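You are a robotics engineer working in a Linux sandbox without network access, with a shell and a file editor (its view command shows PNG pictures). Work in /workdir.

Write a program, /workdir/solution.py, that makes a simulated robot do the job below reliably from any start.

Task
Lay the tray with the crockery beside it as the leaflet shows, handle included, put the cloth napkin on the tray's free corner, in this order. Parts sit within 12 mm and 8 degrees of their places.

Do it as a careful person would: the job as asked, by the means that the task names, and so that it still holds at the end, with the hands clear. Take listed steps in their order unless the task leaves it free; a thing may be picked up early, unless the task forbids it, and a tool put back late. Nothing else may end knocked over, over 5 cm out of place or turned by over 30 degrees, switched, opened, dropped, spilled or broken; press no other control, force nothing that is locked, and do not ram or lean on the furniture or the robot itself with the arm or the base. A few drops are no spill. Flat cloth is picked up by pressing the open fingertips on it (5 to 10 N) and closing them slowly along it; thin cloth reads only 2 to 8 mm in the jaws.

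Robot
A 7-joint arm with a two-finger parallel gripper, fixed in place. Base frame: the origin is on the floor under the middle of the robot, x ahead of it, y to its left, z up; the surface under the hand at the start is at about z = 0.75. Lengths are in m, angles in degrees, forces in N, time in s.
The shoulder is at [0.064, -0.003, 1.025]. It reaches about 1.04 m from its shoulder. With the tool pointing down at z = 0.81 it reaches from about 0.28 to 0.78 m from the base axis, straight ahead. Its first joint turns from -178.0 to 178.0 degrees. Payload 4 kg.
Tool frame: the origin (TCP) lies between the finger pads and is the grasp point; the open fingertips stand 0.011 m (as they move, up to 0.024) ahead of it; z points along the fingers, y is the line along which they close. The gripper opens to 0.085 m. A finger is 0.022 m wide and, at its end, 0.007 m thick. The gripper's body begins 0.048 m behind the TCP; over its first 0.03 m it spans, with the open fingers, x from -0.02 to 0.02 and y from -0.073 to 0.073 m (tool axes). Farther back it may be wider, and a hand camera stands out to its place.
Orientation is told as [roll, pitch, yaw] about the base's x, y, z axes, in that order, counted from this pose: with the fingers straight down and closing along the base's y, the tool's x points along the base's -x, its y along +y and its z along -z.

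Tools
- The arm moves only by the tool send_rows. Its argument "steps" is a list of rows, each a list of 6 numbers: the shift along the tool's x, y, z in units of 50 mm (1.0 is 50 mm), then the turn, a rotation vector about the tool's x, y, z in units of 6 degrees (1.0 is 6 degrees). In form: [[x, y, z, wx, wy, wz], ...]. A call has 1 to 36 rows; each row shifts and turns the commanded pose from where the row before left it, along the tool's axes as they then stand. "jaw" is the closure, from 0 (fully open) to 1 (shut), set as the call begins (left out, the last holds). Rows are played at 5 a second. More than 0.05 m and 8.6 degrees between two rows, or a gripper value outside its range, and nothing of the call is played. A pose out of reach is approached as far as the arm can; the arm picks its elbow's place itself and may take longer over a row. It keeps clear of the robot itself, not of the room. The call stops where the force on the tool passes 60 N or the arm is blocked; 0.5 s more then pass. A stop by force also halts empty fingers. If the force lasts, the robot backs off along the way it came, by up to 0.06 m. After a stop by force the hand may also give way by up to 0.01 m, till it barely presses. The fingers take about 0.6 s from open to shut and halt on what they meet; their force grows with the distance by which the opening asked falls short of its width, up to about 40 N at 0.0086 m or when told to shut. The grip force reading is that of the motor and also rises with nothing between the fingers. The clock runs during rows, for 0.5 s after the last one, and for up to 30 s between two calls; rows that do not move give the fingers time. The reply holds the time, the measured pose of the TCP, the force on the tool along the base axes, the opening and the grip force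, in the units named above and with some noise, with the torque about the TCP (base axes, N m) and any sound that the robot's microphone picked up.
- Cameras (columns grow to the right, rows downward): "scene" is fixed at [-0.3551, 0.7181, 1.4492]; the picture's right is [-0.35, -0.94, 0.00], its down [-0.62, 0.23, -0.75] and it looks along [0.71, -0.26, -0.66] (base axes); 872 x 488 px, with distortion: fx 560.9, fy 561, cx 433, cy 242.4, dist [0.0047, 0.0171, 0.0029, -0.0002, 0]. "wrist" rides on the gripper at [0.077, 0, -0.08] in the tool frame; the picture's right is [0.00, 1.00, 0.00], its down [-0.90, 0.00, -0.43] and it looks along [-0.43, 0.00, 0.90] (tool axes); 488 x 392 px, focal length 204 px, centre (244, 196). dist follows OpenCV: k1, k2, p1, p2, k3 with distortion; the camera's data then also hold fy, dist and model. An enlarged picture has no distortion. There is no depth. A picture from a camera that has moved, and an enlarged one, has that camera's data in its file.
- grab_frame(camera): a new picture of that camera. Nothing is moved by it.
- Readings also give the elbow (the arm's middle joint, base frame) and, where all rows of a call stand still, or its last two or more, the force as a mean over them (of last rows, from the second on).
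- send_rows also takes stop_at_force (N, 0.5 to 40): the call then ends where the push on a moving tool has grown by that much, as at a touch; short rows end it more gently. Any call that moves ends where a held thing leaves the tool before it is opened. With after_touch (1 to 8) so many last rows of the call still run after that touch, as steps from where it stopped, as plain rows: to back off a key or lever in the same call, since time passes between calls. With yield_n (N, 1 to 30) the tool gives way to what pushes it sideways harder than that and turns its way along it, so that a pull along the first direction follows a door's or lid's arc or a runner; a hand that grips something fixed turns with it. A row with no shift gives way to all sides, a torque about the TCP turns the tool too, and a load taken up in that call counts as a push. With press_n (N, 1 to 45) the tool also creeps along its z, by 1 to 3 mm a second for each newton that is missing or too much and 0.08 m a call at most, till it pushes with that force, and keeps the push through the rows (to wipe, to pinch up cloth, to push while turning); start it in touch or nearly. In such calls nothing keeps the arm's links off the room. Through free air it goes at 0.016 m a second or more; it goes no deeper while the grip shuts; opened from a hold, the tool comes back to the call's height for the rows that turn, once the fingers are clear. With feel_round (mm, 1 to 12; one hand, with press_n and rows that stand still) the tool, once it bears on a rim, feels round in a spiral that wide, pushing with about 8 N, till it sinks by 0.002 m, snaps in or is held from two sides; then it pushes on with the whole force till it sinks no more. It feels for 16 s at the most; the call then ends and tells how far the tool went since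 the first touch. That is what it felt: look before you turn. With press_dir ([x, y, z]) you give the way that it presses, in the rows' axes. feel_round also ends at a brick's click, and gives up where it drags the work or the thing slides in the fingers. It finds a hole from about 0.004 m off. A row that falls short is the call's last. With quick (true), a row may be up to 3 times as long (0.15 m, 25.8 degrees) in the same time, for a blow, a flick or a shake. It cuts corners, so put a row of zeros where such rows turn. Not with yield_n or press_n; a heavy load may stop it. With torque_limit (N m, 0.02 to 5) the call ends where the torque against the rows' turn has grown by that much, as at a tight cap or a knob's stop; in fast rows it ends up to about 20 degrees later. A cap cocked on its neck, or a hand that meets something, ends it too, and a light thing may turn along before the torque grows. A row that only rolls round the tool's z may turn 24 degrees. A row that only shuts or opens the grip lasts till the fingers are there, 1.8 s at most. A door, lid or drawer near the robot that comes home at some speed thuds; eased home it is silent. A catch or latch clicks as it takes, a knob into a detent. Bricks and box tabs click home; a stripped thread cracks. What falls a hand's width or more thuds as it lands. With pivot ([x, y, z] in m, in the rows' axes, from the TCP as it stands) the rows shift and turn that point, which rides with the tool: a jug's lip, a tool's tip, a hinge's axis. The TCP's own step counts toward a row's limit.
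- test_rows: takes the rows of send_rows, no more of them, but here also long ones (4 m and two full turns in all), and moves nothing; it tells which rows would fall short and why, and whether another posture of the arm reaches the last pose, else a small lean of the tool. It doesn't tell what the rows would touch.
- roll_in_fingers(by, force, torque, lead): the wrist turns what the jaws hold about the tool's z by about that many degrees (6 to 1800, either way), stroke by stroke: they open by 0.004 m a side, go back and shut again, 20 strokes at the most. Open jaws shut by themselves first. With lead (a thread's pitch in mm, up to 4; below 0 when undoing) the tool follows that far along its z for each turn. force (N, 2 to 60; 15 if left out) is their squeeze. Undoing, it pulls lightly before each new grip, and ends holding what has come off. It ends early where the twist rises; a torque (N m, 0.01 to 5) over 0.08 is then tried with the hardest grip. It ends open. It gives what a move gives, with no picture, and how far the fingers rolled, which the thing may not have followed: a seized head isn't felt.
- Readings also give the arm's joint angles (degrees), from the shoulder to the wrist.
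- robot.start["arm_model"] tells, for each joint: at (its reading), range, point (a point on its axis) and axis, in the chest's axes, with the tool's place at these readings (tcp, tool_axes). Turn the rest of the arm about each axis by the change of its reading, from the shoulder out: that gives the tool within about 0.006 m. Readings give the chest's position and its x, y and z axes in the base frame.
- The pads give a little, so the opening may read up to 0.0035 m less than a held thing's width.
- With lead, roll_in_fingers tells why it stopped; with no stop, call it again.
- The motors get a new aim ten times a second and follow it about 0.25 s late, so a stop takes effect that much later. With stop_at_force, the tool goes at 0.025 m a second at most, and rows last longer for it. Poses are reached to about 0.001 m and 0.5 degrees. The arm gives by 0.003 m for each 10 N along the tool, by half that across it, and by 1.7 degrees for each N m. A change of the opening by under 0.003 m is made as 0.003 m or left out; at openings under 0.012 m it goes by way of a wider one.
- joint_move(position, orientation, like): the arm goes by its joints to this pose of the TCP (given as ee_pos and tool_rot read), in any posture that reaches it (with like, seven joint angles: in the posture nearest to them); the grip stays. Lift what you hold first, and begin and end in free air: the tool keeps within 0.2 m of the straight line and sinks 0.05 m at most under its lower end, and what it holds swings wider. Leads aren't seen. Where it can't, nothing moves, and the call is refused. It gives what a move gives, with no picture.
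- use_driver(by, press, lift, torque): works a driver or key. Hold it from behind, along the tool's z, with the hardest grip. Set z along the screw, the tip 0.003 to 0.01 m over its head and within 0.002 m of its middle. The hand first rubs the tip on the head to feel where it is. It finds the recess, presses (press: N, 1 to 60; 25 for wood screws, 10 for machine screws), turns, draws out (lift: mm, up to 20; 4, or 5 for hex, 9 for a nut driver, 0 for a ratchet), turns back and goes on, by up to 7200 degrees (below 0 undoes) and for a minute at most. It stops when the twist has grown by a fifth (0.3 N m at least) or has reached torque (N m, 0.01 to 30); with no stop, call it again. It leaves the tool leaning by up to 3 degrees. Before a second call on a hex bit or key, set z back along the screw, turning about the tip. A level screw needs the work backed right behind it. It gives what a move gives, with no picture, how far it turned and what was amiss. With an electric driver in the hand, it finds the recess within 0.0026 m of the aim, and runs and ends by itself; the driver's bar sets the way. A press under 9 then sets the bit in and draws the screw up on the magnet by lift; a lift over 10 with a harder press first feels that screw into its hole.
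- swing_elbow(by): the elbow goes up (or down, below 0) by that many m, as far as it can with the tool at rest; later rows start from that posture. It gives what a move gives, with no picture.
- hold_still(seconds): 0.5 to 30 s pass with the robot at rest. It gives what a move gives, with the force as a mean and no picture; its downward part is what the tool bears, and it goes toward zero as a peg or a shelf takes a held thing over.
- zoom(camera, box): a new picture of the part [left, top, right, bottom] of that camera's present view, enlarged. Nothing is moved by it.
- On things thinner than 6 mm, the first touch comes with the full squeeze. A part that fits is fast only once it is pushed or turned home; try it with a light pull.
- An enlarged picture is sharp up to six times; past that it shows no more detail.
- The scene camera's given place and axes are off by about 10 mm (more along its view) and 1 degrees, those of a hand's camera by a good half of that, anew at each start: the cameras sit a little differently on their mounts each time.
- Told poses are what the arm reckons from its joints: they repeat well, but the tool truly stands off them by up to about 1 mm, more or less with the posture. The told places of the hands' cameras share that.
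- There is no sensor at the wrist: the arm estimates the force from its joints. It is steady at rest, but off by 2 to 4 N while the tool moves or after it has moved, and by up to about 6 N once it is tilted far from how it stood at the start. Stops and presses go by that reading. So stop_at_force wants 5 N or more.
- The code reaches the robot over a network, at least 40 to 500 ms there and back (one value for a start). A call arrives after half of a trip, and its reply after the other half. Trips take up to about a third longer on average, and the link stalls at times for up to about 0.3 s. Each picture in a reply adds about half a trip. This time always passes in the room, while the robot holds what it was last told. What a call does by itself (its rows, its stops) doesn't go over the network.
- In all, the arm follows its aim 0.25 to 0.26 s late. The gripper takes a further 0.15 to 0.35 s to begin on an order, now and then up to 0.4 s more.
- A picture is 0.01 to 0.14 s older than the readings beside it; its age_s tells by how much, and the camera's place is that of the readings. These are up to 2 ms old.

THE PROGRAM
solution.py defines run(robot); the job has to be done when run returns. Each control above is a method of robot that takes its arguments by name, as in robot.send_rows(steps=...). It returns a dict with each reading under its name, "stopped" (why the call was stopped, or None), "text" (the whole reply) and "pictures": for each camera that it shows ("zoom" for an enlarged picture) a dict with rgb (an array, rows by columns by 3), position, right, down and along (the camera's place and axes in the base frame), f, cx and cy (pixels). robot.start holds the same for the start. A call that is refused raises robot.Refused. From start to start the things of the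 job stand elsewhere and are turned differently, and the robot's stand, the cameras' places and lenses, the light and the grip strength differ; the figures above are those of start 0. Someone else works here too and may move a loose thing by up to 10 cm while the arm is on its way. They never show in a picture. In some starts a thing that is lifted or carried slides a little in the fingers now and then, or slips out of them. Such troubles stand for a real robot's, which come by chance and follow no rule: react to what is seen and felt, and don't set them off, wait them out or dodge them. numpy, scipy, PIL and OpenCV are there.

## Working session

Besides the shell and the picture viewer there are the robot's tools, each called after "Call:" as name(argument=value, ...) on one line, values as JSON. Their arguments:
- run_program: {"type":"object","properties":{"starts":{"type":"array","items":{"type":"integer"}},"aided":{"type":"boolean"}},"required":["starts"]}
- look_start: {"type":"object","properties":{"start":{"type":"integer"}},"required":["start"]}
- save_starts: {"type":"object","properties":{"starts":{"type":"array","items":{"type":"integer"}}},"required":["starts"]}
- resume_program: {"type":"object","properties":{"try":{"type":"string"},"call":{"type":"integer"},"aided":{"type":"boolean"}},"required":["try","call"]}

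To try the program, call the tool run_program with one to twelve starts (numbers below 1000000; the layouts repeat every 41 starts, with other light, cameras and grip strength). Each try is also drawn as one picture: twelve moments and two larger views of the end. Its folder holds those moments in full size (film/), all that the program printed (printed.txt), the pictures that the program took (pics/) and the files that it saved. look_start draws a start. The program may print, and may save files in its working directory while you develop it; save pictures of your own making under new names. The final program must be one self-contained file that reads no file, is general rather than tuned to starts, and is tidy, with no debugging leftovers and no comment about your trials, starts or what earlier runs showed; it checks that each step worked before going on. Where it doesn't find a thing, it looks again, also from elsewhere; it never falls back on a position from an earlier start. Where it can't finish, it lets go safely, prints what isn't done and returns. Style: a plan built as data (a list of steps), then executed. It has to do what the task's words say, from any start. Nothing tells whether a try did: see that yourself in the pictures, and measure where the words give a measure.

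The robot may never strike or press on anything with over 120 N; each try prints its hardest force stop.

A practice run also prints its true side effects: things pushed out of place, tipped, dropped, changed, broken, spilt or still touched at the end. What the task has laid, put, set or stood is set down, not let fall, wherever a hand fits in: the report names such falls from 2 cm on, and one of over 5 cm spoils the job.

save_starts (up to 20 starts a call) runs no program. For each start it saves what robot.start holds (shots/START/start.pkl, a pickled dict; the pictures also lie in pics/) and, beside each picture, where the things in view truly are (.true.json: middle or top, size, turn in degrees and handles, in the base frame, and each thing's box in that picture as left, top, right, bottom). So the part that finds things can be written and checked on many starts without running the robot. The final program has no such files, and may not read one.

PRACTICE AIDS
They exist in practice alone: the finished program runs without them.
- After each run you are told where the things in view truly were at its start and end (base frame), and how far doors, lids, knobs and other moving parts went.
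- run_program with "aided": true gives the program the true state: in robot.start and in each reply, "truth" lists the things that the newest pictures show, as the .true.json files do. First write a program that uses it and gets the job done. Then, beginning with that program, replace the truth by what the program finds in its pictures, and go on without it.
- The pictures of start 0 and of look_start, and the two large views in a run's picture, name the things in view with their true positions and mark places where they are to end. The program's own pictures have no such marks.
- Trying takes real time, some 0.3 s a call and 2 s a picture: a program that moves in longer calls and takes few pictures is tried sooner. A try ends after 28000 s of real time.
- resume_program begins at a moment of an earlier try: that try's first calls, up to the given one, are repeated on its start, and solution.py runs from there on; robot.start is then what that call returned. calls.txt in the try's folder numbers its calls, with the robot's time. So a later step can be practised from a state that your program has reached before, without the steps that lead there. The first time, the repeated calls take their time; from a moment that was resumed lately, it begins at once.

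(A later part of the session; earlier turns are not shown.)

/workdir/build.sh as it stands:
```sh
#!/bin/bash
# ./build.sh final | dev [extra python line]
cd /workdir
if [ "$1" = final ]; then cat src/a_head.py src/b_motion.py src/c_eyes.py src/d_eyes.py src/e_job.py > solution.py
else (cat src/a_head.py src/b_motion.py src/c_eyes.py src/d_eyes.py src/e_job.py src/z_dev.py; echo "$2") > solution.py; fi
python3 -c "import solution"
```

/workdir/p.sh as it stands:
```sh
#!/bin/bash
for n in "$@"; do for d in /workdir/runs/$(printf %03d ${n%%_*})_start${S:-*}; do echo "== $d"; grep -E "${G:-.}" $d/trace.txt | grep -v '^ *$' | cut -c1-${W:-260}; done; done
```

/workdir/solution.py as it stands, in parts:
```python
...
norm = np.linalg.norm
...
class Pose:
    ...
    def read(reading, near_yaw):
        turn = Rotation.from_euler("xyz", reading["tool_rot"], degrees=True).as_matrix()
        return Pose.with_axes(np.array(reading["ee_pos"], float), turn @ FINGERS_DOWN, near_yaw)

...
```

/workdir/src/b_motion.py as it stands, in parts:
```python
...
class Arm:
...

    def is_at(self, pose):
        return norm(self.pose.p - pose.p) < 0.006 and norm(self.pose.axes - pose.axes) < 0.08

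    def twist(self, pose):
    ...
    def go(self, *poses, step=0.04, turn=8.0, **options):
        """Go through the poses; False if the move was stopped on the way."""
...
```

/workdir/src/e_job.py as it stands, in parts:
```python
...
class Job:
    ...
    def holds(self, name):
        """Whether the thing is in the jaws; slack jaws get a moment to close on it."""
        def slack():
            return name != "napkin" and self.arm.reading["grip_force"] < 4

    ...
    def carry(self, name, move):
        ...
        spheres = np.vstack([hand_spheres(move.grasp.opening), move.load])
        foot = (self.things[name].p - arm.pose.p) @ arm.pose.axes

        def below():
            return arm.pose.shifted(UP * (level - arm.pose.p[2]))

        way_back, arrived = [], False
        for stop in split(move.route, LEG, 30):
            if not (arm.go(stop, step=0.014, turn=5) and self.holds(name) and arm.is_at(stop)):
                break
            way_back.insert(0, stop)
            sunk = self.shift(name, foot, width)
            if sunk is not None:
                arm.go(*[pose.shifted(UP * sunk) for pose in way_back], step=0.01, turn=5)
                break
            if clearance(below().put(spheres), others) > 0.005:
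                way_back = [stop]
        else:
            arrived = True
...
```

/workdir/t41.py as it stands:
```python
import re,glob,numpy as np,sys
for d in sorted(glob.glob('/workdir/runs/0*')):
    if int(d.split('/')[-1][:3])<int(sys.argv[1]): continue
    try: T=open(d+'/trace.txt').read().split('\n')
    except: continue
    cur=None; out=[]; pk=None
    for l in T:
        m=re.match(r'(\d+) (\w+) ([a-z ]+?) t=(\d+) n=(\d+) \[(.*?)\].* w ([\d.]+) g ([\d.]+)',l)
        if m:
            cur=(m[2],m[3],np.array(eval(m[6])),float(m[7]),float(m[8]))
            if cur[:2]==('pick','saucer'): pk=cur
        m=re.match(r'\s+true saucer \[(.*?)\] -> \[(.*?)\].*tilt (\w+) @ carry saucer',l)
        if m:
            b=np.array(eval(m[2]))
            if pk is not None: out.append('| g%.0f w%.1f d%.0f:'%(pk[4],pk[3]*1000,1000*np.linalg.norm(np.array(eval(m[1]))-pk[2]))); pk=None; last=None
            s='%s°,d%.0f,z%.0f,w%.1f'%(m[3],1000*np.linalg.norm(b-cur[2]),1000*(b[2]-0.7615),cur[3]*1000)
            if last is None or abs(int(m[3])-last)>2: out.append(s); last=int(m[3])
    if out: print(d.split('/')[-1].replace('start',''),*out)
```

View /workdir/tmp/a.png

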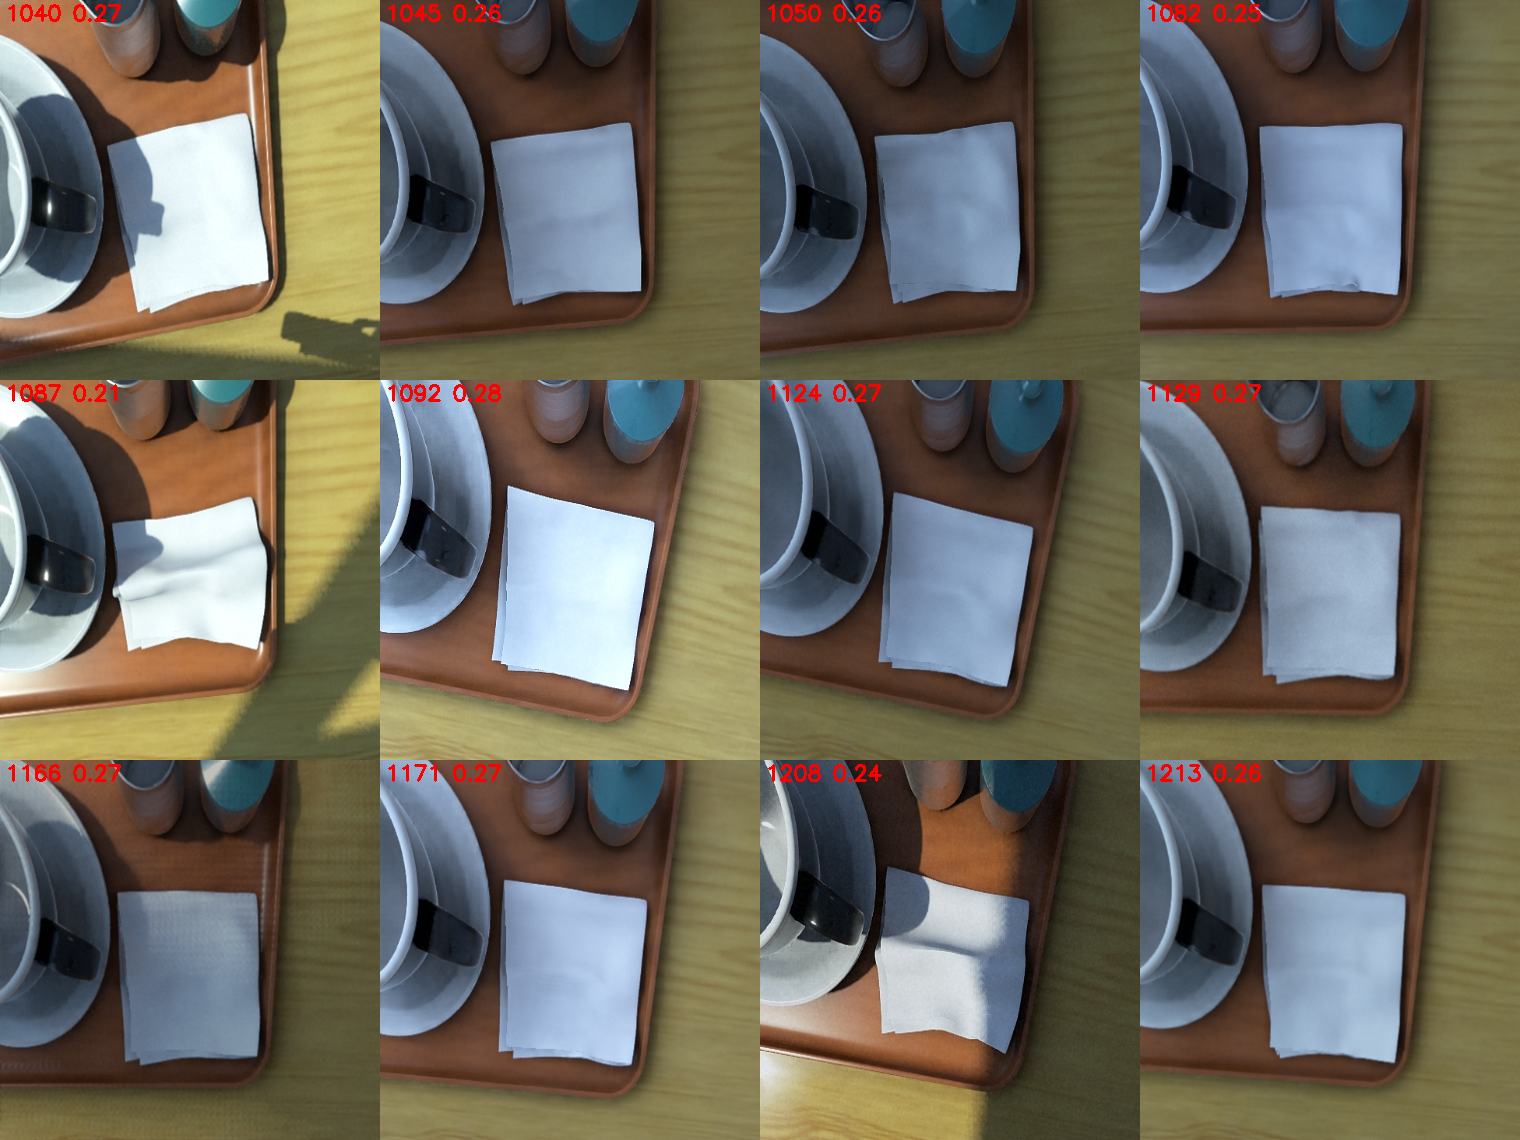

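Call:
run_program(starts=[1134,1176,1218,1055,1097,1139,1181,1223,1060,1102,1144,1186], aided=true)

```text
start 1134: the program ran to its end; ended at 305 s after 232 calls; force stops 0; side effects: none; picture: runs/035_start1134/film.png
truly, at the start (base frame, m): saucer middle [0.596, 0.29, 0.761], turned 148.0 degrees; coffee cup middle [0.223, 0.611, 0.784], turned -124.0 degrees; steel creamer middle [0.069, 0.606, 0.777], turned -48.0 degrees; small sugar pot middle [0.397, 0.175, 0.778], turned -22.0 degrees; cloth napkin middle [0.332, 0.322, 0.752], its own corners [[0.253, 0.33, 0.751], [0.26, 0.316, 0.753], [0.261, 0.322, 0.753], [0.259, 0.325, 0.755]], 28% lying open; tray's free corner top [0.449, 0.402, 0.754], turned -44.0 degrees; wooden tray middle [0.414, 0.483, 0.757], turned -44.0 degrees
truly, at the end (base frame, m): saucer middle [0.375, 0.52, 0.765], turned 162.0 degrees; coffee cup middle [0.381, 0.507, 0.796], turned -65.0 degrees; steel creamer middle [0.504, 0.492, 0.781], turned -44.0 degrees; small sugar pot middle [0.543, 0.456, 0.782], turned 8.0 degrees; cloth napkin middle [0.453, 0.4, 0.758], its own corners [[0.375, 0.401, 0.756], [0.382, 0.392, 0.758], [0.383, 0.396, 0.759], [0.382, 0.401, 0.761]], 27% lying open; tray's free corner top [0.449, 0.402, 0.754], turned -44.0 degrees; wooden tray middle [0.414, 0.483, 0.757], turned -44.0 degrees
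The tray is laid and the napkin lies on its free corner.

start 1176: the program ran to its end; ended at 346 s after 269 calls; force stops 0; side effects: none; picture: runs/035_start1176/film.png
truly, at the start (base frame, m): saucer middle [0.604, 0.453, 0.761], turned 51.0 degrees; coffee cup middle [0.209, 0.849, 0.784], turned 64.0 degrees; steel creamer middle [0.064, 0.692, 0.777], turned -16.0 degrees; small sugar pot middle [0.453, 0.323, 0.778], turned -12.0 degrees; cloth napkin middle [0.332, 0.464, 0.752], its own corners [[0.253, 0.472, 0.751], [0.26, 0.458, 0.753], [0.261, 0.463, 0.753], [0.259, 0.467, 0.755]], 28% lying open; tray's free corner top [0.449, 0.543, 0.754], turned -44.0 degrees
truly, at the end (base frame, m): saucer middle [0.375, 0.663, 0.765], turned 64.0 degrees; coffee cup middle [0.382, 0.65, 0.796], turned -64.0 degrees; steel creamer middle [0.505, 0.634, 0.781], turned -44.0 degrees; small sugar pot middle [0.542, 0.597, 0.782], turned -12.0 degrees; cloth napkin middle [0.452, 0.542, 0.758], its own corners [[0.374, 0.544, 0.755], [0.381, 0.534, 0.758], [0.383, 0.541, 0.758], [0.383, 0.547, 0.76]], 26% lying open; tray's free corner top [0.449, 0.543, 0.754], turned -44.0 degrees; wooden tray middle [0.414, 0.625, 0.757], turned -44.0 degrees
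The tray is laid and the napkin lies on its free corner.

start 1218: the program ran to its end; ended at 355 s after 270 calls; force stops 0; side effects: none; picture: runs/035_start1218/film.png
truly, at the start (base frame, m): saucer middle [0.54, 0.326, 0.761], turned -44.0 degrees; coffee cup middle [0.216, 0.742, 0.784], turned 116.0 degrees; steel creamer middle [0.041, 0.661, 0.777], turned -32.0 degrees; small sugar pot middle [0.447, 0.205, 0.778], turned -42.0 degrees; cloth napkin middle [0.332, 0.393, 0.752], its own corners [[0.253, 0.401, 0.751], [0.26, 0.387, 0.753], [0.261, 0.392, 0.753], [0.259, 0.396, 0.755]], 28% lying open; tray's free corner top [0.449, 0.472, 0.754], turned -44.0 degrees
truly, at the end (base frame, m): saucer middle [0.374, 0.595, 0.765], turned -46.0 degrees; coffee cup middle [0.381, 0.579, 0.796], turned -66.0 degrees; steel creamer middle [0.504, 0.564, 0.781], turned -45.0 degrees; small sugar pot middle [0.542, 0.526, 0.782], turned -42.0 degrees; cloth napkin middle [0.45, 0.471, 0.757], its own corners [[0.371, 0.476, 0.756], [0.379, 0.464, 0.758], [0.381, 0.468, 0.758], [0.378, 0.471, 0.76]], 27% lying open; tray's free corner top [0.449, 0.472, 0.754], turned -44.0 degrees; wooden tray middle [0.414, 0.554, 0.757], turned -44.0 degrees
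The tray is laid and the napkin lies on its free corner.

start 1055: the program ran to its end; ended at 285 s after 234 calls; force stops 0; side effects: none; picture: runs/035_start1055/film.png
truly, at the start (base frame, m): saucer middle [0.486, 0.29, 0.761], turned 145.0 degrees; coffee cup middle [0.124, 0.687, 0.784], turned 61.0 degrees; steel creamer middle [-0.01, 0.648, 0.777], turned -72.0 degrees; small sugar pot middle [0.363, 0.207, 0.778], turned -74.0 degrees; cloth napkin middle [0.226, 0.357, 0.752], its own corners [[0.147, 0.366, 0.751], [0.154, 0.351, 0.753], [0.155, 0.357, 0.753], [0.153, 0.361, 0.755]], 28% lying open; tray's free corner top [0.343, 0.437, 0.754], turned -44.0 degrees; wooden tray middle [0.308, 0.518, 0.757], turned -44.0 degrees; leaflet middle [0.5, 0.704, 0.883], turned -42.0 degrees
truly, at the end (base frame, m): saucer middle [0.269, 0.559, 0.765], turned 145.0 degrees; coffee cup middle [0.275, 0.544, 0.796], turned -66.0 degrees; steel creamer middle [0.397, 0.528, 0.781], turned -46.0 degrees; small sugar pot middle [0.434, 0.489, 0.782], turned -44.0 degrees; cloth napkin middle [0.342, 0.435, 0.757], its own corners [[0.263, 0.439, 0.755], [0.271, 0.426, 0.758], [0.273, 0.432, 0.758], [0.271, 0.436, 0.76]], 27% lying open; tray's free corner top [0.343, 0.437, 0.754], turned -44.0 degrees; wooden tray middle [0.308, 0.518, 0.757], turned -44.0 degrees
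The tray is laid and the napkin lies on its free corner.

start 1097: the program ran to its end; ended at 279 s after 237 calls; force stops 0; side effects: none; picture: runs/035_start1097/film.png
truly, at the start (base frame, m): saucer middle [0.684, 0.313, 0.761], turned -49.0 degrees; coffee cup middle [0.35, 0.63, 0.784], turned -137.0 degrees; steel creamer middle [0.205, 0.604, 0.777], turned -58.0 degrees; small sugar pot middle [0.542, 0.237, 0.778], turned -18.0 degrees; cloth napkin middle [0.438, 0.358, 0.752], its own corners [[0.359, 0.366, 0.751], [0.366, 0.351, 0.753], [0.367, 0.357, 0.753], [0.365, 0.361, 0.755]], 28% lying open; tray's free corner top [0.555, 0.437, 0.754], turned -44.0 degrees
truly, at the end (base frame, m): saucer middle [0.481, 0.557, 0.765], turned -20.0 degrees; coffee cup middle [0.489, 0.546, 0.796], turned -62.0 degrees; steel creamer middle [0.609, 0.528, 0.781], turned -44.0 degrees; small sugar pot middle [0.649, 0.491, 0.782], turned -19.0 degrees; cloth napkin middle [0.556, 0.436, 0.757], its own corners [[0.479, 0.443, 0.756], [0.486, 0.431, 0.758], [0.487, 0.433, 0.759], [0.485, 0.437, 0.76]], 27% lying open; tray's free corner top [0.555, 0.437, 0.754], turned -44.0 degrees; wooden tray middle [0.52, 0.519, 0.757], turned -44.0 degrees
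The tray is laid and the napkin lies on its free corner.

start 1139: the program ran to its end; ended at 310 s after 240 calls; force stops 0; side effects: none; picture: runs/035_start1139/film.png
truly, at the start (base frame, m): saucer middle [0.589, 0.298, 0.761], turned -49.0 degrees; coffee cup middle [0.131, 0.641, 0.784], turned 155.0 degrees; steel creamer middle [0.054, 0.536, 0.777], turned -60.0 degrees; small sugar pot middle [0.396, 0.136, 0.778], turned -33.0 degrees; cloth napkin middle [0.296, 0.287, 0.752], its own corners [[0.218, 0.295, 0.751], [0.225, 0.281, 0.753], [0.226, 0.286, 0.753], [0.224, 0.29, 0.755]], 28% lying open; tray's free corner top [0.414, 0.366, 0.754], turned -44.0 degrees
truly, at the end (base frame, m): saucer middle [0.34, 0.486, 0.765], turned -33.0 degrees; coffee cup middle [0.343, 0.472, 0.796], turned -65.0 degrees; steel creamer middle [0.468, 0.46, 0.781], turned -46.0 degrees; small sugar pot middle [0.507, 0.421, 0.782], turned -48.0 degrees; cloth napkin middle [0.416, 0.365, 0.758], its own corners [[0.337, 0.369, 0.755], [0.345, 0.358, 0.757], [0.347, 0.364, 0.758], [0.347, 0.37, 0.76]], 26% lying open; tray's free corner top [0.414, 0.366, 0.754], turned -44.0 degrees; wooden tray middle [0.379, 0.448, 0.757], turned -44.0 degrees
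The tray is laid and the napkin lies on its free corner.

start 1181: the program ran to its end; ended at 508 s after 332 calls; force stops 0; side effects: none; picture: runs/035_start1181/film.png
truly, at the start (base frame, m): saucer middle [0.581, 0.353, 0.761], turned -46.0 degrees; coffee cup middle [0.228, 0.796, 0.784], turned 56.0 degrees; steel creamer middle [0.073, 0.7, 0.777], turned -44.0 degrees; small sugar pot middle [0.467, 0.254, 0.778], turned -15.0 degrees; cloth napkin middle [0.367, 0.428, 0.752], its own corners [[0.289, 0.436, 0.751], [0.295, 0.422, 0.753], [0.297, 0.428, 0.753], [0.294, 0.431, 0.755]], 28% lying open; tray's free corner top [0.485, 0.508, 0.754], turned -44.0 degrees
truly, at the end (base frame, m): saucer middle [0.411, 0.627, 0.765], turned -28.0 degrees; coffee cup middle [0.419, 0.614, 0.796], turned -67.0 degrees; steel creamer middle [0.54, 0.6, 0.781], turned -46.0 degrees; small sugar pot middle [0.579, 0.561, 0.782], turned -14.0 degrees; cloth napkin middle [0.486, 0.506, 0.757], its own corners [[0.407, 0.511, 0.755], [0.415, 0.497, 0.758], [0.416, 0.501, 0.758], [0.414, 0.506, 0.76]], 27% lying open; tray's free corner top [0.485, 0.508, 0.754], turned -44.0 degrees; wooden tray middle [0.449, 0.589, 0.757], turned -44.0 degrees
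The tray is laid and the napkin lies on its free corner.

start 1223: the program ran to its end; ended at 421 s after 260 calls; force stops 0; side effects: none; picture: runs/035_start1223/film.png
truly, at the start (base frame, m): saucer middle [0.529, 0.296, 0.761], turned -146.0 degrees; coffee cup middle [0.179, 0.674, 0.784], turned -103.0 degrees; steel creamer middle [0.025, 0.597, 0.777], turned -33.0 degrees; small sugar pot middle [0.393, 0.228, 0.778], turned -52.0 degrees; cloth napkin middle [0.296, 0.357, 0.752], its own corners [[0.218, 0.366, 0.751], [0.224, 0.351, 0.753], [0.226, 0.357, 0.753], [0.224, 0.361, 0.755]], 28% lying open; tray's free corner top [0.414, 0.437, 0.754], turned -44.0 degrees
truly, at the end (base frame, m): saucer middle [0.339, 0.558, 0.765], turned -146.0 degrees; coffee cup middle [0.344, 0.548, 0.796], turned -61.0 degrees; steel creamer middle [0.469, 0.53, 0.781], turned -43.0 degrees; small sugar pot middle [0.509, 0.493, 0.782], turned -52.0 degrees; cloth napkin middle [0.417, 0.439, 0.758], its own corners [[0.34, 0.439, 0.755], [0.346, 0.43, 0.758], [0.347, 0.437, 0.758], [0.347, 0.443, 0.76]], 27% lying open; tray's free corner top [0.414, 0.437, 0.754], turned -44.0 degrees; wooden tray middle [0.379, 0.519, 0.757], turned -44.0 degrees
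The tray is laid and the napkin lies on its free corner.

start 1060: the program ran to its end; ended at 311 s after 248 calls; force stops 0; side effects: none; picture: runs/035_start1060/film.png
truly, at the start (base frame, m): saucer middle [0.59, 0.21, 0.761], turned -45.0 degrees; coffee cup middle [0.267, 0.633, 0.784], turned -28.0 degrees; steel creamer middle [0.123, 0.571, 0.777], turned -9.0 degrees; small sugar pot middle [0.486, 0.11, 0.778], turned -71.0 degrees; cloth napkin middle [0.367, 0.287, 0.752], its own corners [[0.289, 0.295, 0.751], [0.295, 0.281, 0.753], [0.297, 0.286, 0.753], [0.295, 0.29, 0.755]], 28% lying open; tray's free corner top [0.485, 0.366, 0.754], turned -44.0 degrees; wooden tray middle [0.45, 0.448, 0.757], turned -44.0 degrees
truly, at the end (base frame, m): saucer middle [0.41, 0.486, 0.765], turned -28.0 degrees; coffee cup middle [0.418, 0.47, 0.796], turned -66.0 degrees; steel creamer middle [0.54, 0.457, 0.781], turned -45.0 degrees; small sugar pot middle [0.579, 0.419, 0.782], turned -72.0 degrees; cloth napkin middle [0.486, 0.365, 0.757], its own corners [[0.407, 0.368, 0.755], [0.416, 0.356, 0.758], [0.417, 0.362, 0.758], [0.415, 0.365, 0.76]], 27% lying open; tray's free corner top [0.485, 0.366, 0.754], turned -44.0 degrees; wooden tray middle [0.45, 0.448, 0.757], turned -44.0 degrees
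The tray is laid and the napkin lies on its free corner.

start 1102: the program ran to its end; ended at 411 s after 273 calls; force stops 0; side effects: none; picture: runs/035_start1102/film.png
truly, at the start (base frame, m): saucer middle [0.538, 0.31, 0.761], turned -142.0 degrees; coffee cup middle [0.151, 0.666, 0.784], turned 110.0 degrees; steel creamer middle [-0.009, 0.564, 0.777], turned -72.0 degrees; small sugar pot middle [0.376, 0.201, 0.778], turned -24.0 degrees; cloth napkin middle [0.261, 0.322, 0.752], its own corners [[0.183, 0.33, 0.751], [0.189, 0.316, 0.753], [0.191, 0.322, 0.753], [0.188, 0.325, 0.755]], 28% lying open; tray's free corner top [0.379, 0.402, 0.754], turned -44.0 degrees
truly, at the end (base frame, m): saucer middle [0.304, 0.523, 0.765], turned -89.0 degrees; coffee cup middle [0.31, 0.509, 0.796], turned -67.0 degrees; steel creamer middle [0.432, 0.492, 0.781], turned -46.0 degrees; small sugar pot middle [0.473, 0.455, 0.782], turned 6.0 degrees; cloth napkin middle [0.378, 0.399, 0.757], its own corners [[0.299, 0.4, 0.756], [0.308, 0.389, 0.758], [0.309, 0.395, 0.758], [0.307, 0.4, 0.76]], 27% lying open; tray's free corner top [0.379, 0.402, 0.754], turned -44.0 degrees; wooden tray middle [0.344, 0.483, 0.757], turned -44.0 degrees
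The tray is laid and the napkin lies on its free corner.

start 1144: the program ran to its end; ended at 306 s after 242 calls; force stops 0; side effects: none; picture: runs/035_start1144/film.png
truly, at the start (base frame, m): saucer middle [0.643, 0.275, 0.761], turned -55.0 degrees; coffee cup middle [0.282, 0.604, 0.784], turned 52.0 degrees; steel creamer middle [0.135, 0.606, 0.777], turned -63.0 degrees; small sugar pot middle [0.52, 0.194, 0.778], turned -56.0 degrees; cloth napkin middle [0.402, 0.322, 0.752], its own corners [[0.324, 0.33, 0.751], [0.331, 0.316, 0.753], [0.332, 0.322, 0.753], [0.33, 0.325, 0.755]], 28% lying open; tray's free corner top [0.52, 0.402, 0.754], turned -44.0 degrees; wooden tray middle [0.485, 0.483, 0.757], turned -44.0 degrees
truly, at the end (base frame, m): saucer middle [0.447, 0.521, 0.765], turned -41.0 degrees; coffee cup middle [0.453, 0.507, 0.796], turned -63.0 degrees; steel creamer middle [0.572, 0.49, 0.781], turned -43.0 degrees; small sugar pot middle [0.612, 0.454, 0.782], turned -57.0 degrees; cloth napkin middle [0.522, 0.402, 0.758], its own corners [[0.444, 0.404, 0.756], [0.451, 0.395, 0.758], [0.454, 0.402, 0.758], [0.453, 0.408, 0.76]], 27% lying open; tray's free corner top [0.52, 0.402, 0.754], turned -44.0 degrees; wooden tray middle [0.485, 0.483, 0.757], turned -44.0 degrees
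The tray is laid and the napkin lies on its free corner.

start 1186: the program ran to its end; ended at 334 s after 258 calls; force stops 0; side effects: none; picture: runs/035_start1186/film.png
truly, at the start (base frame, m): saucer middle [0.696, 0.247, 0.761], turned -134.0 degrees; coffee cup middle [0.258, 0.59, 0.784], turned -82.0 degrees; steel creamer middle [0.152, 0.483, 0.777], turned -68.0 degrees; small sugar pot middle [0.525, 0.067, 0.778], turned -19.0 degrees; cloth napkin middle [0.402, 0.251, 0.752], its own corners [[0.324, 0.26, 0.751], [0.331, 0.245, 0.753], [0.332, 0.251, 0.753], [0.33, 0.255, 0.755]], 28% lying open; tray's free corner top [0.52, 0.331, 0.754], turned -44.0 degrees; wooden tray middle [0.485, 0.412, 0.757], turned -44.0 degrees
truly, at the end (base frame, m): saucer middle [0.445, 0.451, 0.765], turned -104.0 degrees; coffee cup middle [0.45, 0.439, 0.796], turned -65.0 degrees; steel creamer middle [0.574, 0.423, 0.781], turned -45.0 degrees; small sugar pot middle [0.614, 0.385, 0.782], turned -19.0 degrees; cloth napkin middle [0.523, 0.331, 0.758], its own corners [[0.445, 0.334, 0.755], [0.452, 0.323, 0.758], [0.454, 0.331, 0.758], [0.454, 0.336, 0.76]], 27% lying open; tray's free corner top [0.52, 0.331, 0.754], turned -44.0 degrees; wooden tray middle [0.485, 0.413, 0.757], turned -44.0 degrees
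The tray is laid and the napkin lies on its free corner.
```

```bash
cd /workdir && grep -H VERDICT runs/035_*/trace.txt | cut -c15-; grep -c "CARRY" runs/035_*/trace.txt | cut -c15- | sed 's/.trace.txt//' | tr '\n' ' '; echo; grep -H -E "CARRY \('[a-z ]+', False|DROOPS \(np.True|PICK \('[a-z ]+', False|REFUSED" runs/035_*/trace.txt | cut -c15-120; python3 t41.py 34 | cut -c1-90
```

```text
1055/trace.txt:VERDICT sau 2.4 cup 2.5/-2 cre 0.9/-2 sug 2.0 nap 2.2 0.27
1060/trace.txt:VERDICT sau 2.4 cup 5.9/-2 cre 2.3/-1 sug 2.7 nap 1.4 0.27
1097/trace.txt:VERDICT sau 3.0 cup 3.4/2 cre 1.6/0 sug 2.2 nap 1.4 0.27
1102/trace.txt:VERDICT sau 1.2 cup 1.7/-3 cre 1.4/-2 sug 2.2 nap 3.2 0.27
1134/trace.txt:VERDICT sau 3.8 cup 3.6/-1 cre 2.3/0 sug 2.0 nap 4.5 0.27
1139/trace.txt:VERDICT sau 3.0 cup 3.1/-1 cre 1.7/-2 sug 1.1 nap 2.2 0.26
1144/trace.txt:VERDICT sau 3.8 cup 4.1/1 cre 3.6/1 sug 1.8 nap 2.0 0.27
1176/trace.txt:VERDICT sau 3.0 cup 3.5/0 cre 3.1/0 sug 1.3 nap 3.2 0.26
1181/trace.txt:VERDICT sau 3.8 cup 5.8/-3 cre 2.8/-2 sug 3.1 nap 2.2 0.27
1186/trace.txt:VERDICT sau 2.4 cup 1.0/-1 cre 0.9/-1 sug 2.2 nap 3.0 0.27
1218/trace.txt:VERDICT sau 1.5 cup 3.0/-2 cre 1.8/-1 sug 1.3 nap 1.4 0.27
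1223/trace.txt:VERDICT sau 1.6 cup 1.8/3 cre 1.8/1 sug 3.3 nap 3.6 0.27
1055:5 1060:5 1097:5 1102:6 1134:5 1139:5 1144:5 1176:6 1181:8 1186:5 1218:6 1223:5 
1181/trace.txt:CARRY ('saucer', False, 'turn 0', 'lift 0.058')
1181/trace.txt:CARRY ('saucer', False, 'turn 0', 'lift 0.058')
034_1040 | g21 w5.9 d81: 14°,d81,z48,w3.9
034_1045 | g36 w5.7 d80: 14°,d80,z47,w3.6
034_1050 | g30 w5.6 d81: 14°,d82,z47,w3.6
034_1082 | g33 w6.1 d80: 14°,d80,z47,w3.8
034_1087 | g20 w7.1 d80: 14°,d81,z49,w4.4
034_1092 | g27 w6.3 d81: 14°,d82,z47,w4.6
034_1124 | g22 w6.8 d80: 14°,d81,z49,w4.6
034_1129 | g42 w5.5 d82: 14°,d82,z45,w3.6
034_1166 | g35 w6.4 d80: 14°,d80,z46,w4.0
034_1171 | g22 w6.7 d81: 14°,d81,z49,w4.4
034_1208 | g29 w6.0 d78: 14°,d79,z48,w4.0
034_1213 | g36 w5.6 d80: 14°,d80,z46,w4.0 | g37 w5.6 d81: 14°,d82,z45,w3.7
035_1055 | g25 w6.7 d81: 14°,d82,z49,w4.3
035_1060 | g36 w5.5 d81: 14°,d82,z46,w3.5
035_1097 | g41 w5.7 d80: 14°,d80,z45,w4.4
035_1102 | g21 w6.8 d80: 14°,d81,z49,w4.4 | g20 w6.4 d81: 15°,d82,z47,w4.0
035_1134 | g40 w6.3 d80: 15°,d80,z46,w4.3
035_1139 | g38 w6.1 d78: 14°,d79,z45,w4.0
035_1144 | g37 w6.4 d80: 14°,d80,z45,w4.3
035_1176 | g35 w5.5 d81: 14°,d82,z46,w3.5
035_1181 | g39 w5.6 d80: 13°,d88,z42,w3.8 | g39 w5.3 d81: 14°,d81,z44,w3.8 | g39 w4.9 d79:
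035_1186 | g32 w6.5 d81: 14°,d81,z47,w4.3
035_1218 | g21 w6.7 d80: 15°,d81,z48,w4.0 | g20 w6.1 d82: 14°,d82,z49,w4.0
035_1223 | g25 w6.3 d79: 14°,d80,z48,w4.4
```

```bash
cd /workdir && S=1181 G="saucer|DROOPS" W=175 ./p.sh 35 | grep -v -E "^(WATCH|DROOPS \(False|   saucer)" | sed -n '18,80p' | grep -v "approach\|find saucer t" | cut -c1-175 | head -56
```

```text
     true saucer [0.643, 0.388, 0.761] -> [0.642, 0.391, 0.765] yaw -46.0 -> -45.0 tilt 6 @ pick saucer
PICK ('saucer', True, 'lean', [-14.0, 54.0, 0.0], 'cost 0.0')
39 carry saucer t=74 n=5 [0.6623, 0.3153, 0.8362] F [-3.5, -1.4, 0.4] w 0.0038 g 37.5 q [-4, 74, -32, 48, -24, 71, 16]  
     true saucer [0.642, 0.391, 0.765] -> [0.641, 0.394, 0.803] yaw -45.0 -> -45.0 tilt 13 @ carry saucer
41 carry saucer t=76 n=3 [0.6414, 0.3402, 0.8433] F [-2.4, -0.3, -0.4] w 0.0038 g 38.1 q [-3, 72, -33, 52, -25, 68, 18]  
     true saucer [0.642, 0.394, 0.802] -> [0.618, 0.419, 0.81] yaw -45.0 -> -43.0 tilt 13 @ carry saucer
43 carry saucer t=78 n=3 [0.6193, 0.3653, 0.8418] F [-1.7, -1.7, -0.7] w 0.0038 g 38.0 q [-1, 71, -34, 55, -25, 66, 18]  
     true saucer [0.618, 0.419, 0.81] -> [0.594, 0.443, 0.808] yaw -43.0 -> -41.0 tilt 14 @ carry saucer
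45 carry saucer t=80 n=3 [0.5981, 0.3895, 0.8419] F [-0.4, 0.4, -1.5] w 0.0038 g 37.1 q [0, 70, -35, 58, -24, 62, 18]  
     true saucer [0.594, 0.443, 0.808] -> [0.571, 0.467, 0.808] yaw -41.0 -> -40.0 tilt 14 @ carry saucer
47 carry saucer t=82 n=3 [0.5756, 0.4152, 0.8407] F [-1.5, -0.8, 0.3] w 0.0038 g 37.7 q [1, 70, -36, 61, -24, 60, 17]  
     true saucer [0.571, 0.467, 0.807] -> [0.546, 0.492, 0.806] yaw -40.0 -> -38.0 tilt 14 @ carry saucer
49 carry saucer t=84 n=3 [0.5545, 0.4392, 0.842] F [-0.4, -0.6, -0.2] w 0.0038 g 37.1 q [3, 69, -36, 62, -25, 58, 17]  
     true saucer [0.546, 0.491, 0.807] -> [0.523, 0.515, 0.808] yaw -38.0 -> -37.0 tilt 14 @ carry saucer
51 carry saucer t=86 n=3 [0.5333, 0.4641, 0.8419] F [-0.9, -0.8, -1.1] w 0.0038 g 37.2 q [5, 69, -37, 64, -25, 55, 18]  
     true saucer [0.523, 0.515, 0.808] -> [0.5, 0.539, 0.807] yaw -37.0 -> -35.0 tilt 14 @ carry saucer
53 carry saucer t=88 n=3 [0.5111, 0.4895, 0.8422] F [-2.2, -0.3, 0.6] w 0.0038 g 37.3 q [8, 69, -37, 65, -25, 54, 16]  
     true saucer [0.5, 0.539, 0.807] -> [0.476, 0.563, 0.808] yaw -36.0 -> -34.0 tilt 14 @ carry saucer
55 carry saucer t=91 n=3 [0.4902, 0.5136, 0.8417] F [-2.5, -0.2, -0.7] w 0.0038 g 37.5 q [11, 69, -38, 66, -25, 53, 16]  
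     true saucer [0.476, 0.563, 0.808] -> [0.453, 0.587, 0.807] yaw -34.0 -> -33.0 tilt 14 @ carry saucer
57 carry saucer t=93 n=3 [0.4678, 0.539, 0.841] F [-2.8, -0.9, -1.2] w 0.0038 g 37.4 q [13, 69, -38, 66, -26, 51, 15]  
     true saucer [0.453, 0.587, 0.807] -> [0.429, 0.611, 0.807] yaw -33.0 -> -31.0 tilt 14 @ carry saucer
59 carry saucer t=95 n=3 [0.4465, 0.5629, 0.8422] F [-1.9, -1.2, -0.6] w 0.0038 g 37.6 q [16, 69, -38, 65, -26, 50, 15]  
     true saucer [0.429, 0.611, 0.807] -> [0.406, 0.634, 0.808] yaw -31.0 -> -30.0 tilt 14 @ carry saucer
61 set_down saucer t=99 n=12 [0.4483, 0.5634, 0.7893] F [-2.5, -2.4, 5.2] w 0.0053 g 38.7 q [16, 75, -39, 63, -25, 49, 19]  
     true saucer [0.406, 0.634, 0.808] -> [0.404, 0.637, 0.768] yaw -30.0 -> -29.0 tilt 4 @ set_down saucer
62 let_go saucer t=102 n=4 [0.448, 0.5641, 0.7887] F [-2.2, -1.3, 0.8] w 0.0199 g 0.1 q [16, 76, -39, 63, -25, 49, 19]  
     true saucer [0.404, 0.637, 0.768] -> [0.405, 0.637, 0.765] yaw -29.0 -> -29.0 tilt 0 @ let_go saucer
63 let_go saucer t=103 n=4 [0.4588, 0.5427, 0.8025] F [-3.8, -0.8, 1.4] w 0.0199 g 0.1 q [15, 73, -38, 64, -25, 51, 18]  
CARRY ('saucer', True, 'turn 15', 'lift 0.062')
64 let_go saucer t=105 n=3 [0.4586, 0.5416, 0.8897] F [-2.2, 0.7, 0.7] w 0.0199 g 0.0 q [14, 65, -38, 65, -26, 56, 12]  
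65 let_go saucer t=108 n=11 [0.3753, 0.4903, 1.0402] F [-1.3, 0.4, -0.1] w 0.0851 g 0.1 q [47, 34, -18, 62, 10, 76, -6]  
FIND saucer [0.4042, 0.6375, 0.754] -44.1 err 0.9 mm -0.0 deg off 9.6 mm 0.0 deg tray [0.45, 0.5889, 0.75] -44.1 err 1.0 mm -0.1 deg
70 look_round saucer t=113 n=2 [0.3737, 0.5799, 0.9405] F [-1.3, -0.3, 0.5] w 0.0851 g 0.0 q [54, 48, -17, 54, 13, 70, -6]  
73 look_round saucer t=116 n=2 [0.4196, 0.551, 0.9409] F [-1.2, 0.5, -0.7] w 0.0851 g 0.1 q [50, 48, -16, 54, 13, 71, -6]  
76 look_round saucer t=120 n=4 [0.3286, 0.6091, 0.9387] F [-0.8, -0.5, 0.1] w 0.0851 g 0.1 q [59, 49, -17, 52, 14, 71, -7]  
LOOK_ROUND saucer [0.4038, 0.6379, 0.754] -44.1 err 1.5 mm -0.0 deg lean [0.0, 0.0, 0.0]
STILL_THERE ('saucer', True)
83 pick saucer t=131 n=7 [0.4428, 0.572, 0.7836] F [-2.6, 0.0, 1.0] w 0.0199 g 0.1 q [17, 76, -41, 63, -20, 46, 15]  
84 pick saucer t=134 n=4 [0.4425, 0.5741, 0.789] F [-2.7, -0.9, 7.9] w 0.0053 g 38.7 q [16, 77, -42, 63, -21, 47, 16]  
     true saucer [0.404, 0.638, 0.765] -> [0.402, 0.641, 0.769] yaw -29.0 -> -28.0 tilt 6 @ pick saucer
PICK ('saucer', True, 'lean', [-28.0, 48.0, 0.0], 'cost 0.0')
85 carry saucer t=135 n=4 [0.4406, 0.5712, 0.8358] F [-1.4, -1.1, -1.4] w 0.0038 g 37.3 q [17, 70, -41, 65, -21, 48, 11]  
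     true saucer [0.402, 0.641, 0.769] -> [0.402, 0.636, 0.805] yaw -28.0 -> -28.0 tilt 14 @ carry saucer
86 set_down saucer t=138 n=11 [0.4424, 0.5718, 0.7934] F [-1.9, -4.8, 10.2] w 0.0049 g 38.4 q [16, 76, -43, 64, -20, 47, 15]  
     true saucer [0.402, 0.636, 0.805] -> [0.403, 0.638, 0.77] yaw -28.0 -> -28.0 tilt 8 @ set_down saucer
     true saucer [0.403, 0.638, 0.77] -> [0.403, 0.637, 0.768] yaw -28.0 -> -28.0 tilt 5 @ let_go saucer
88 let_go saucer t=143 n=4 [0.4534, 0.55, 0.8022] F [-2.1, -0.3, 0.6] w 0.0199 g 0.1 q [13, 76, -43, 65, -20, 49, 16]  
     true saucer [0.403, 0.637, 0.768] -> [0.404, 0.636, 0.765] yaw -28.0 -> -29.0 tilt 0 @ let_go saucer
CARRY ('saucer', False, 'turn 0', 'lift 0.058')
89 let_go saucer t=144 n=3 [0.4526, 0.55, 0.8892] F [-1.8, 0.1, 2.0] w 0.0199 g 0.1 q [13, 67, -44, 65, -22, 53, 10]  
90 let_go saucer t=148 n=12 [0.3744, 0.4899, 1.0403] F [-0.5, 0.2, 0.0] w 0.0847 g 0.1 q [45, 34, -22, 63, 13, 76, -8]  
FIND saucer [0.4028, 0.6365, 0.754] -44.1 err 1.4 mm -0.0 deg off 9.7 mm 0.0 deg tray [0.45, 0.5889, 0.75] -44.1 err 1.0 mm -0.1 deg
95 look_round saucer t=153 n=2 [0.3723, 0.579, 0.9397] F [-1.6, 0.0, -0.2] w 0.0847 g 0.1 q [52, 48, -21, 55, 17, 70, -8]  
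98 look_round saucer t=156 n=2 [0.4181, 0.5495, 0.9407] F [-1.6, 0.3, -0.1] w 0.0847 g 0.1 q [48, 48, -20, 55, 16, 70, -8]  
101 look_round saucer t=159 n=4 [0.3269, 0.6086, 0.9391] F [0.4, 0.6, -0.5] w 0.0847 g 0.0 q [58, 49, -21, 52, 17, 72, -8]  
```

```bash
cd /workdir && for d in runs/029_* runs/034_* runs/035_*; do echo -n "${d:5} "; grep "^FIND saucer" $d/trace.txt | sed -E 's/.*err ([0-9.]+) mm [-0-9.]+ deg off ([0-9.]+) mm.*tray.*err ([0-9.]+) mm.*/\2(e\1,t\3)/' | tr '\n' ' '; echo; done | cut -c1-150
```

```text
029_start1025 327.4(e1.1,t1.5) 0.2(e1.1,t1.5) 0.2(e1.1,t1.5) 0.1(e1.2,t1.5) 
029_start1030 327.5(e0.8,t2.2) 2.4(e1.2,t2.2) 2.1(e1.3,t2.2) 2.4(e1.1,t2.2) 
029_start1035 310.9(e1.4,t1.1) 1.8(e0.8,t1.1) 2.1(e0.7,t1.1) 1.7(e0.9,t1.1) 
029_start1109 324.8(e0.7,t1.5) 1.8(e0.0,t1.5) 1.7(e1.1,t1.5) 1.9(e0.9,t1.5) 
029_start1114 307.7(e0.2,t1.2) 1.9(e0.3,t1.2) 2.1(e0.6,t1.2) 2.1(e0.5,t1.2) 
029_start1119 316.8(e0.9,t2.6) 2.3(e1.7,t2.6) 2.2(e1.7,t2.6) 2.2(e1.7,t2.6) 
029_start1151 325.1(e2.2,t1.7) 2.3(e1.5,t1.7) 2.2(e1.5,t1.7) 2.2(e1.3,t1.7) 
029_start1156 324.6(e0.3,t1.0) 2.3(e0.4,t1.0) 2.2(e0.6,t1.0) 2.3(e0.6,t1.0) 
029_start1161 323.2(e1.6,t1.0) 
029_start1193 293.4(e1.1,t1.6) 0.4(e1.1,t1.6) 0.4(e1.2,t1.6) 0.5(e1.3,t1.6) 
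029_start1198 320.9(e2.6,t3.0) 2.2(e3.1,t3.0) 2.0(e3.2,t3.0) 2.1(e3.1,t3.0) 
029_start1203 323.2(e0.5,t1.5) 0.6(e1.4,t1.5) 0.6(e1.7,t1.5) 0.4(e1.4,t1.5) 
034_start1040 302.6(e1.1,t3.4) 0.8(e0.8,t3.4) 1.1(e0.7,t3.4) 1.0(e0.5,t3.4) 
034_start1045 309.3(e1.8,t0.8) 1.0(e0.8,t0.8) 0.7(e1.0,t0.8) 0.8(e1.3,t0.8) 
034_start1050 309.0(e1.7,t1.7) 0.8(e1.6,t1.7) 0.8(e1.8,t1.7) 0.5(e1.6,t1.7) 
034_start1082 323.9(e0.7,t1.7) 339.0(e0.7,t1.7) 2.3(e1.4,t1.7) 2.1(e1.3,t1.7) 2.3(e1.2,t1.7) 
034_start1087 310.4(e1.4,t2.7) 2.0(e1.5,t2.7) 1.7(e1.5,t2.7) 2.0(e1.7,t2.7) 
034_start1092 309.5(e0.7,t2.1) 0.7(e1.0,t2.1) 0.8(e0.9,t2.1) 0.7(e0.7,t2.1) 
034_start1124 326.1(e0.6,t0.5) 3.1(e0.3,t0.7) 3.2(e1.2,t0.7) 3.2(e1.4,t0.7) 
034_start1129 322.4(e1.7,t2.4) 2.7(e1.6,t2.4) 2.4(e1.7,t2.4) 2.6(e1.5,t2.4) 
034_start1166 317.1(e0.6,t1.5) 2.3(e1.4,t1.5) 2.3(e1.1,t2.5) 2.2(e1.3,t2.5) 
034_start1171 322.2(e1.3,t2.2) 1.2(e1.1,t2.2) 1.1(e1.0,t2.2) 0.9(e1.8,t2.2) 
034_start1208 305.1(e1.6,t0.5) 2.9(e1.0,t0.5) 2.8(e1.0,t0.5) 2.7(e1.0,t0.5) 
034_start1213 313.0(e1.2,t2.2) 3.6(e1.8,t2.2) 1.9(e1.7,t2.2) 1.6(e1.8,t2.2) 1.6(e2.0,t2.2) 
035_start1055 345.7(e1.3,t1.8) 1.1(e1.4,t1.8) 1.1(e1.2,t1.8) 1.0(e1.2,t1.8) 
035_start1060 330.5(e1.3,t2.6) 361.9(e1.4,t2.6) 1.9(e2.0,t2.6) 2.1(e2.2,t2.6) 1.8(e1.9,t2.6) 
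035_start1097 318.1(e0.1,t2.5) 1.4(e1.2,t2.5) 1.4(e0.3,t2.5) 1.3(e1.3,t2.5) 
035_start1102 316.2(e0.1,t1.9) 357.4(e0.6,t1.9) 4.5(e1.2,t1.9) 0.8(e0.9,t1.9) 0.9(e0.7,t1.9) 1.0(e1.0,t1.2) 
035_start1134 321.2(e0.3,t1.3) 2.7(e0.6,t1.3) 2.4(e0.4,t1.3) 2.4(e0.6,t1.3) 
035_start1139 313.3(e2.1,t1.6) 1.2(e1.7,t1.6) 1.3(e1.7,t1.6) 1.6(e2.4,t1.6) 
035_start1144 317.2(e1.4,t1.7) 3.4(e2.1,t1.7) 3.3(e2.5,t1.7) 3.0(e2.4,t1.7) 
035_start1176 312.1(e1.2,t2.3) 0.9(e0.3,t2.3) 1.2(e0.5,t2.3) 1.1(e0.2,t2.3) 
035_start1181 323.7(e1.6,t1.0) 335.8(e1.4,t1.0) 9.6(e0.9,t1.0) 9.7(e1.4,t1.0) 8.9(e1.2,t1.0) 1.6(e1.4,t1.0) 1.9(e1.3,t1.0) 1.5(e1.6,t1.0) 
035_start1186 323.5(e1.5,t1.0) 0.8(e1.0,t1.0) 0.8(e1.1,t1.0) 0.6(e1.3,t0.8) 
035_start1218 314.9(e0.5,t1.7) 4.8(e0.6,t1.7) 1.1(e0.8,t1.7) 1.1(e0.3,t1.7) 1.1(e0.3,t1.7) 
035_start1223 323.3(e1.6,t0.1) 0.1(e1.3,t0.1) 0.1(e1.3,t0.1) 0.2(e1.3,t0.9) 
```

```bash
cd /workdir && python3 - <<'EOF'
s=open('src/b_motion.py').read()
old="""    def is_at(self, pose):
        return norm(self.pose.p - pose.p) < 0.006 and norm(self.pose.axes - pose.axes) < 0.08
"""
new="""    def is_at(self, pose, slack=0.006):
        return norm(self.pose.p - pose.p) < slack and norm(self.pose.axes - pose.axes) < 15 * slack
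"""
assert old in s
open('src/b_motion.py','w').write(s.replace(old,new))
s=open('src/e_job.py').read()
old="""            if not (arm.go(stop, step=0.014, turn=5) and self.holds(name) and arm.is_at(stop)):
                break
"""
new="""            # The arm gives under the pinch and springs back in the lift, hence the wide slack.
            if not (arm.go(stop, step=0.014, turn=5) and self.holds(name)
                    and arm.is_at(stop, 0.012)):
                break
"""
assert old in s
open('src/e_job.py','w').write(s.replace(old,new))
EOF
./build.sh final && wc -l solution.py && awk 'length>100{print FILENAME": "FNR": "length}' solution.py; python3 -m pyflakes solution.py 2>&1 | head; grep -n -i -E "truth|pickle|open\(|debug|start [0-9]|trial|TODO" solution.py; grep -n "print(" solution.py; grep -n "#" solution.py | grep -v -- "----" | cut -c1-120; cp solution.py bak/final_b.py; mkdir -p bak/src_036 && cp src/*.py bak/src_036/; ls runs | sed 's/.*start//' | sort -n | uniq | tr '\n' ' '
```

```text
1274 solution.py
python3.13: No module named pyflakes
1269:            print(f"Stopped: {trouble}.")
1271:                print(f"Not done: {step} {', '.join(names)}")
1274:    print("The tray is laid and the napkin lies on its free corner.")
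30:# The leaflet's view from above: x, y and the way that the handle or spout points.
38:# How far and how much turned a piece may measure: when just laid, and at the most.
43:# Radius and height of each piece of crockery.
54:WELL = 0.007                      # the saucer's well, over its foot
369:    opening: float        # of the fingers, going in and letting go
370:    standoff: float       # how far back along the fingers the way in begins
372:    sag: float = 0.0      # how far the lifted thing hangs below its place in the hand
428:# The opening that is asked to hold each thing, and the least and the most that the jaws then read.
429:# Jaws that lose a pot stay too wide to catch it by its knob or rim.
451:    route: list           # the poses through the air
452:    place: Pose           # the pose that sets the thing down
453:    load: np.ndarray      # the held thing, as spheres in the tool's axes
561:# Weights of log red, green and blue, in which shadows hardly show.
608:# White on white, the rim is a bright band; sunlight wipes out one of its edges or the other.
867:                # The two are of a size; only the sugar pot is teal.
952:            # Seen from the side, the white ends above the rim's far half and below its near half.
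962:# Views in the tray's axes: x, y, the camera's height and the wrist's twist.
966:LEG = 0.04                        # how far a thing is carried between two checks of the grip
975:    # -- getting about
998:    # -- finding things
1070:    # -- laying
1139:    # -- handling
1211:            # The arm gives under the pinch and springs back in the lift, hence the wide slack.
1233:            # It hangs aslant and levels out only after its foot has touched.
1246:            # Opening under a light press spreads the gathered cloth out again.
0 1 2 3 4 5 6 7 8 9 10 11 12 13 14 15 16 17 22 28 31 40 43 47 52 58 101 206 311 416 521 626 1025 1030 1035 1040 1045 1050 1055 1060 1082 1087 1092 1097 1102 1109 1114 1119 1124 1129 1134 1139 1144 1151 1156 1161 1166 1171 1176 1181 1186 1193 1198 1203 1208 1213 1218 1223 
```

```bash
cd /workdir && python3 - <<'EOF'
import ast,re,random
src=open('solution.py').read(); t=ast.parse(src)
names=set()
for n in ast.walk(t):
    if isinstance(n,(ast.FunctionDef,ast.ClassDef)): names.add(n.name)
for n in t.body:
    if isinstance(n,ast.Assign):
        names|={x.id for tt in n.targets for x in ast.walk(tt) if isinstance(x,ast.Name)}
    if isinstance(n,(ast.Import,ast.ImportFrom)): names|={(a.asname or a.name) for a in n.names}
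print('used once:',[n for n in names if len(re.findall(r'\b%s\b'%n,src))<2])
random.seed(7); lay=list(range(41)); random.shuffle(lay)
S=[41*random.randrange(100,24000)+l for l in lay]; print(S[:12]); print(S[12:24]); print(S[24:36])
EOF
```

```text
used once: []
[504396, 134977, 739990, 960834, 88476, 762329, 84183, 835718, 280779, 671041, 918231, 718467]
[578559, 426113, 629615, 790800, 612921, 489889, 406840, 337872, 245608, 943194, 332045, 114079]
[775828, 407465, 709698, 669271, 465586, 607089, 390936, 822227, 102455, 162711, 691881, 565875]
```

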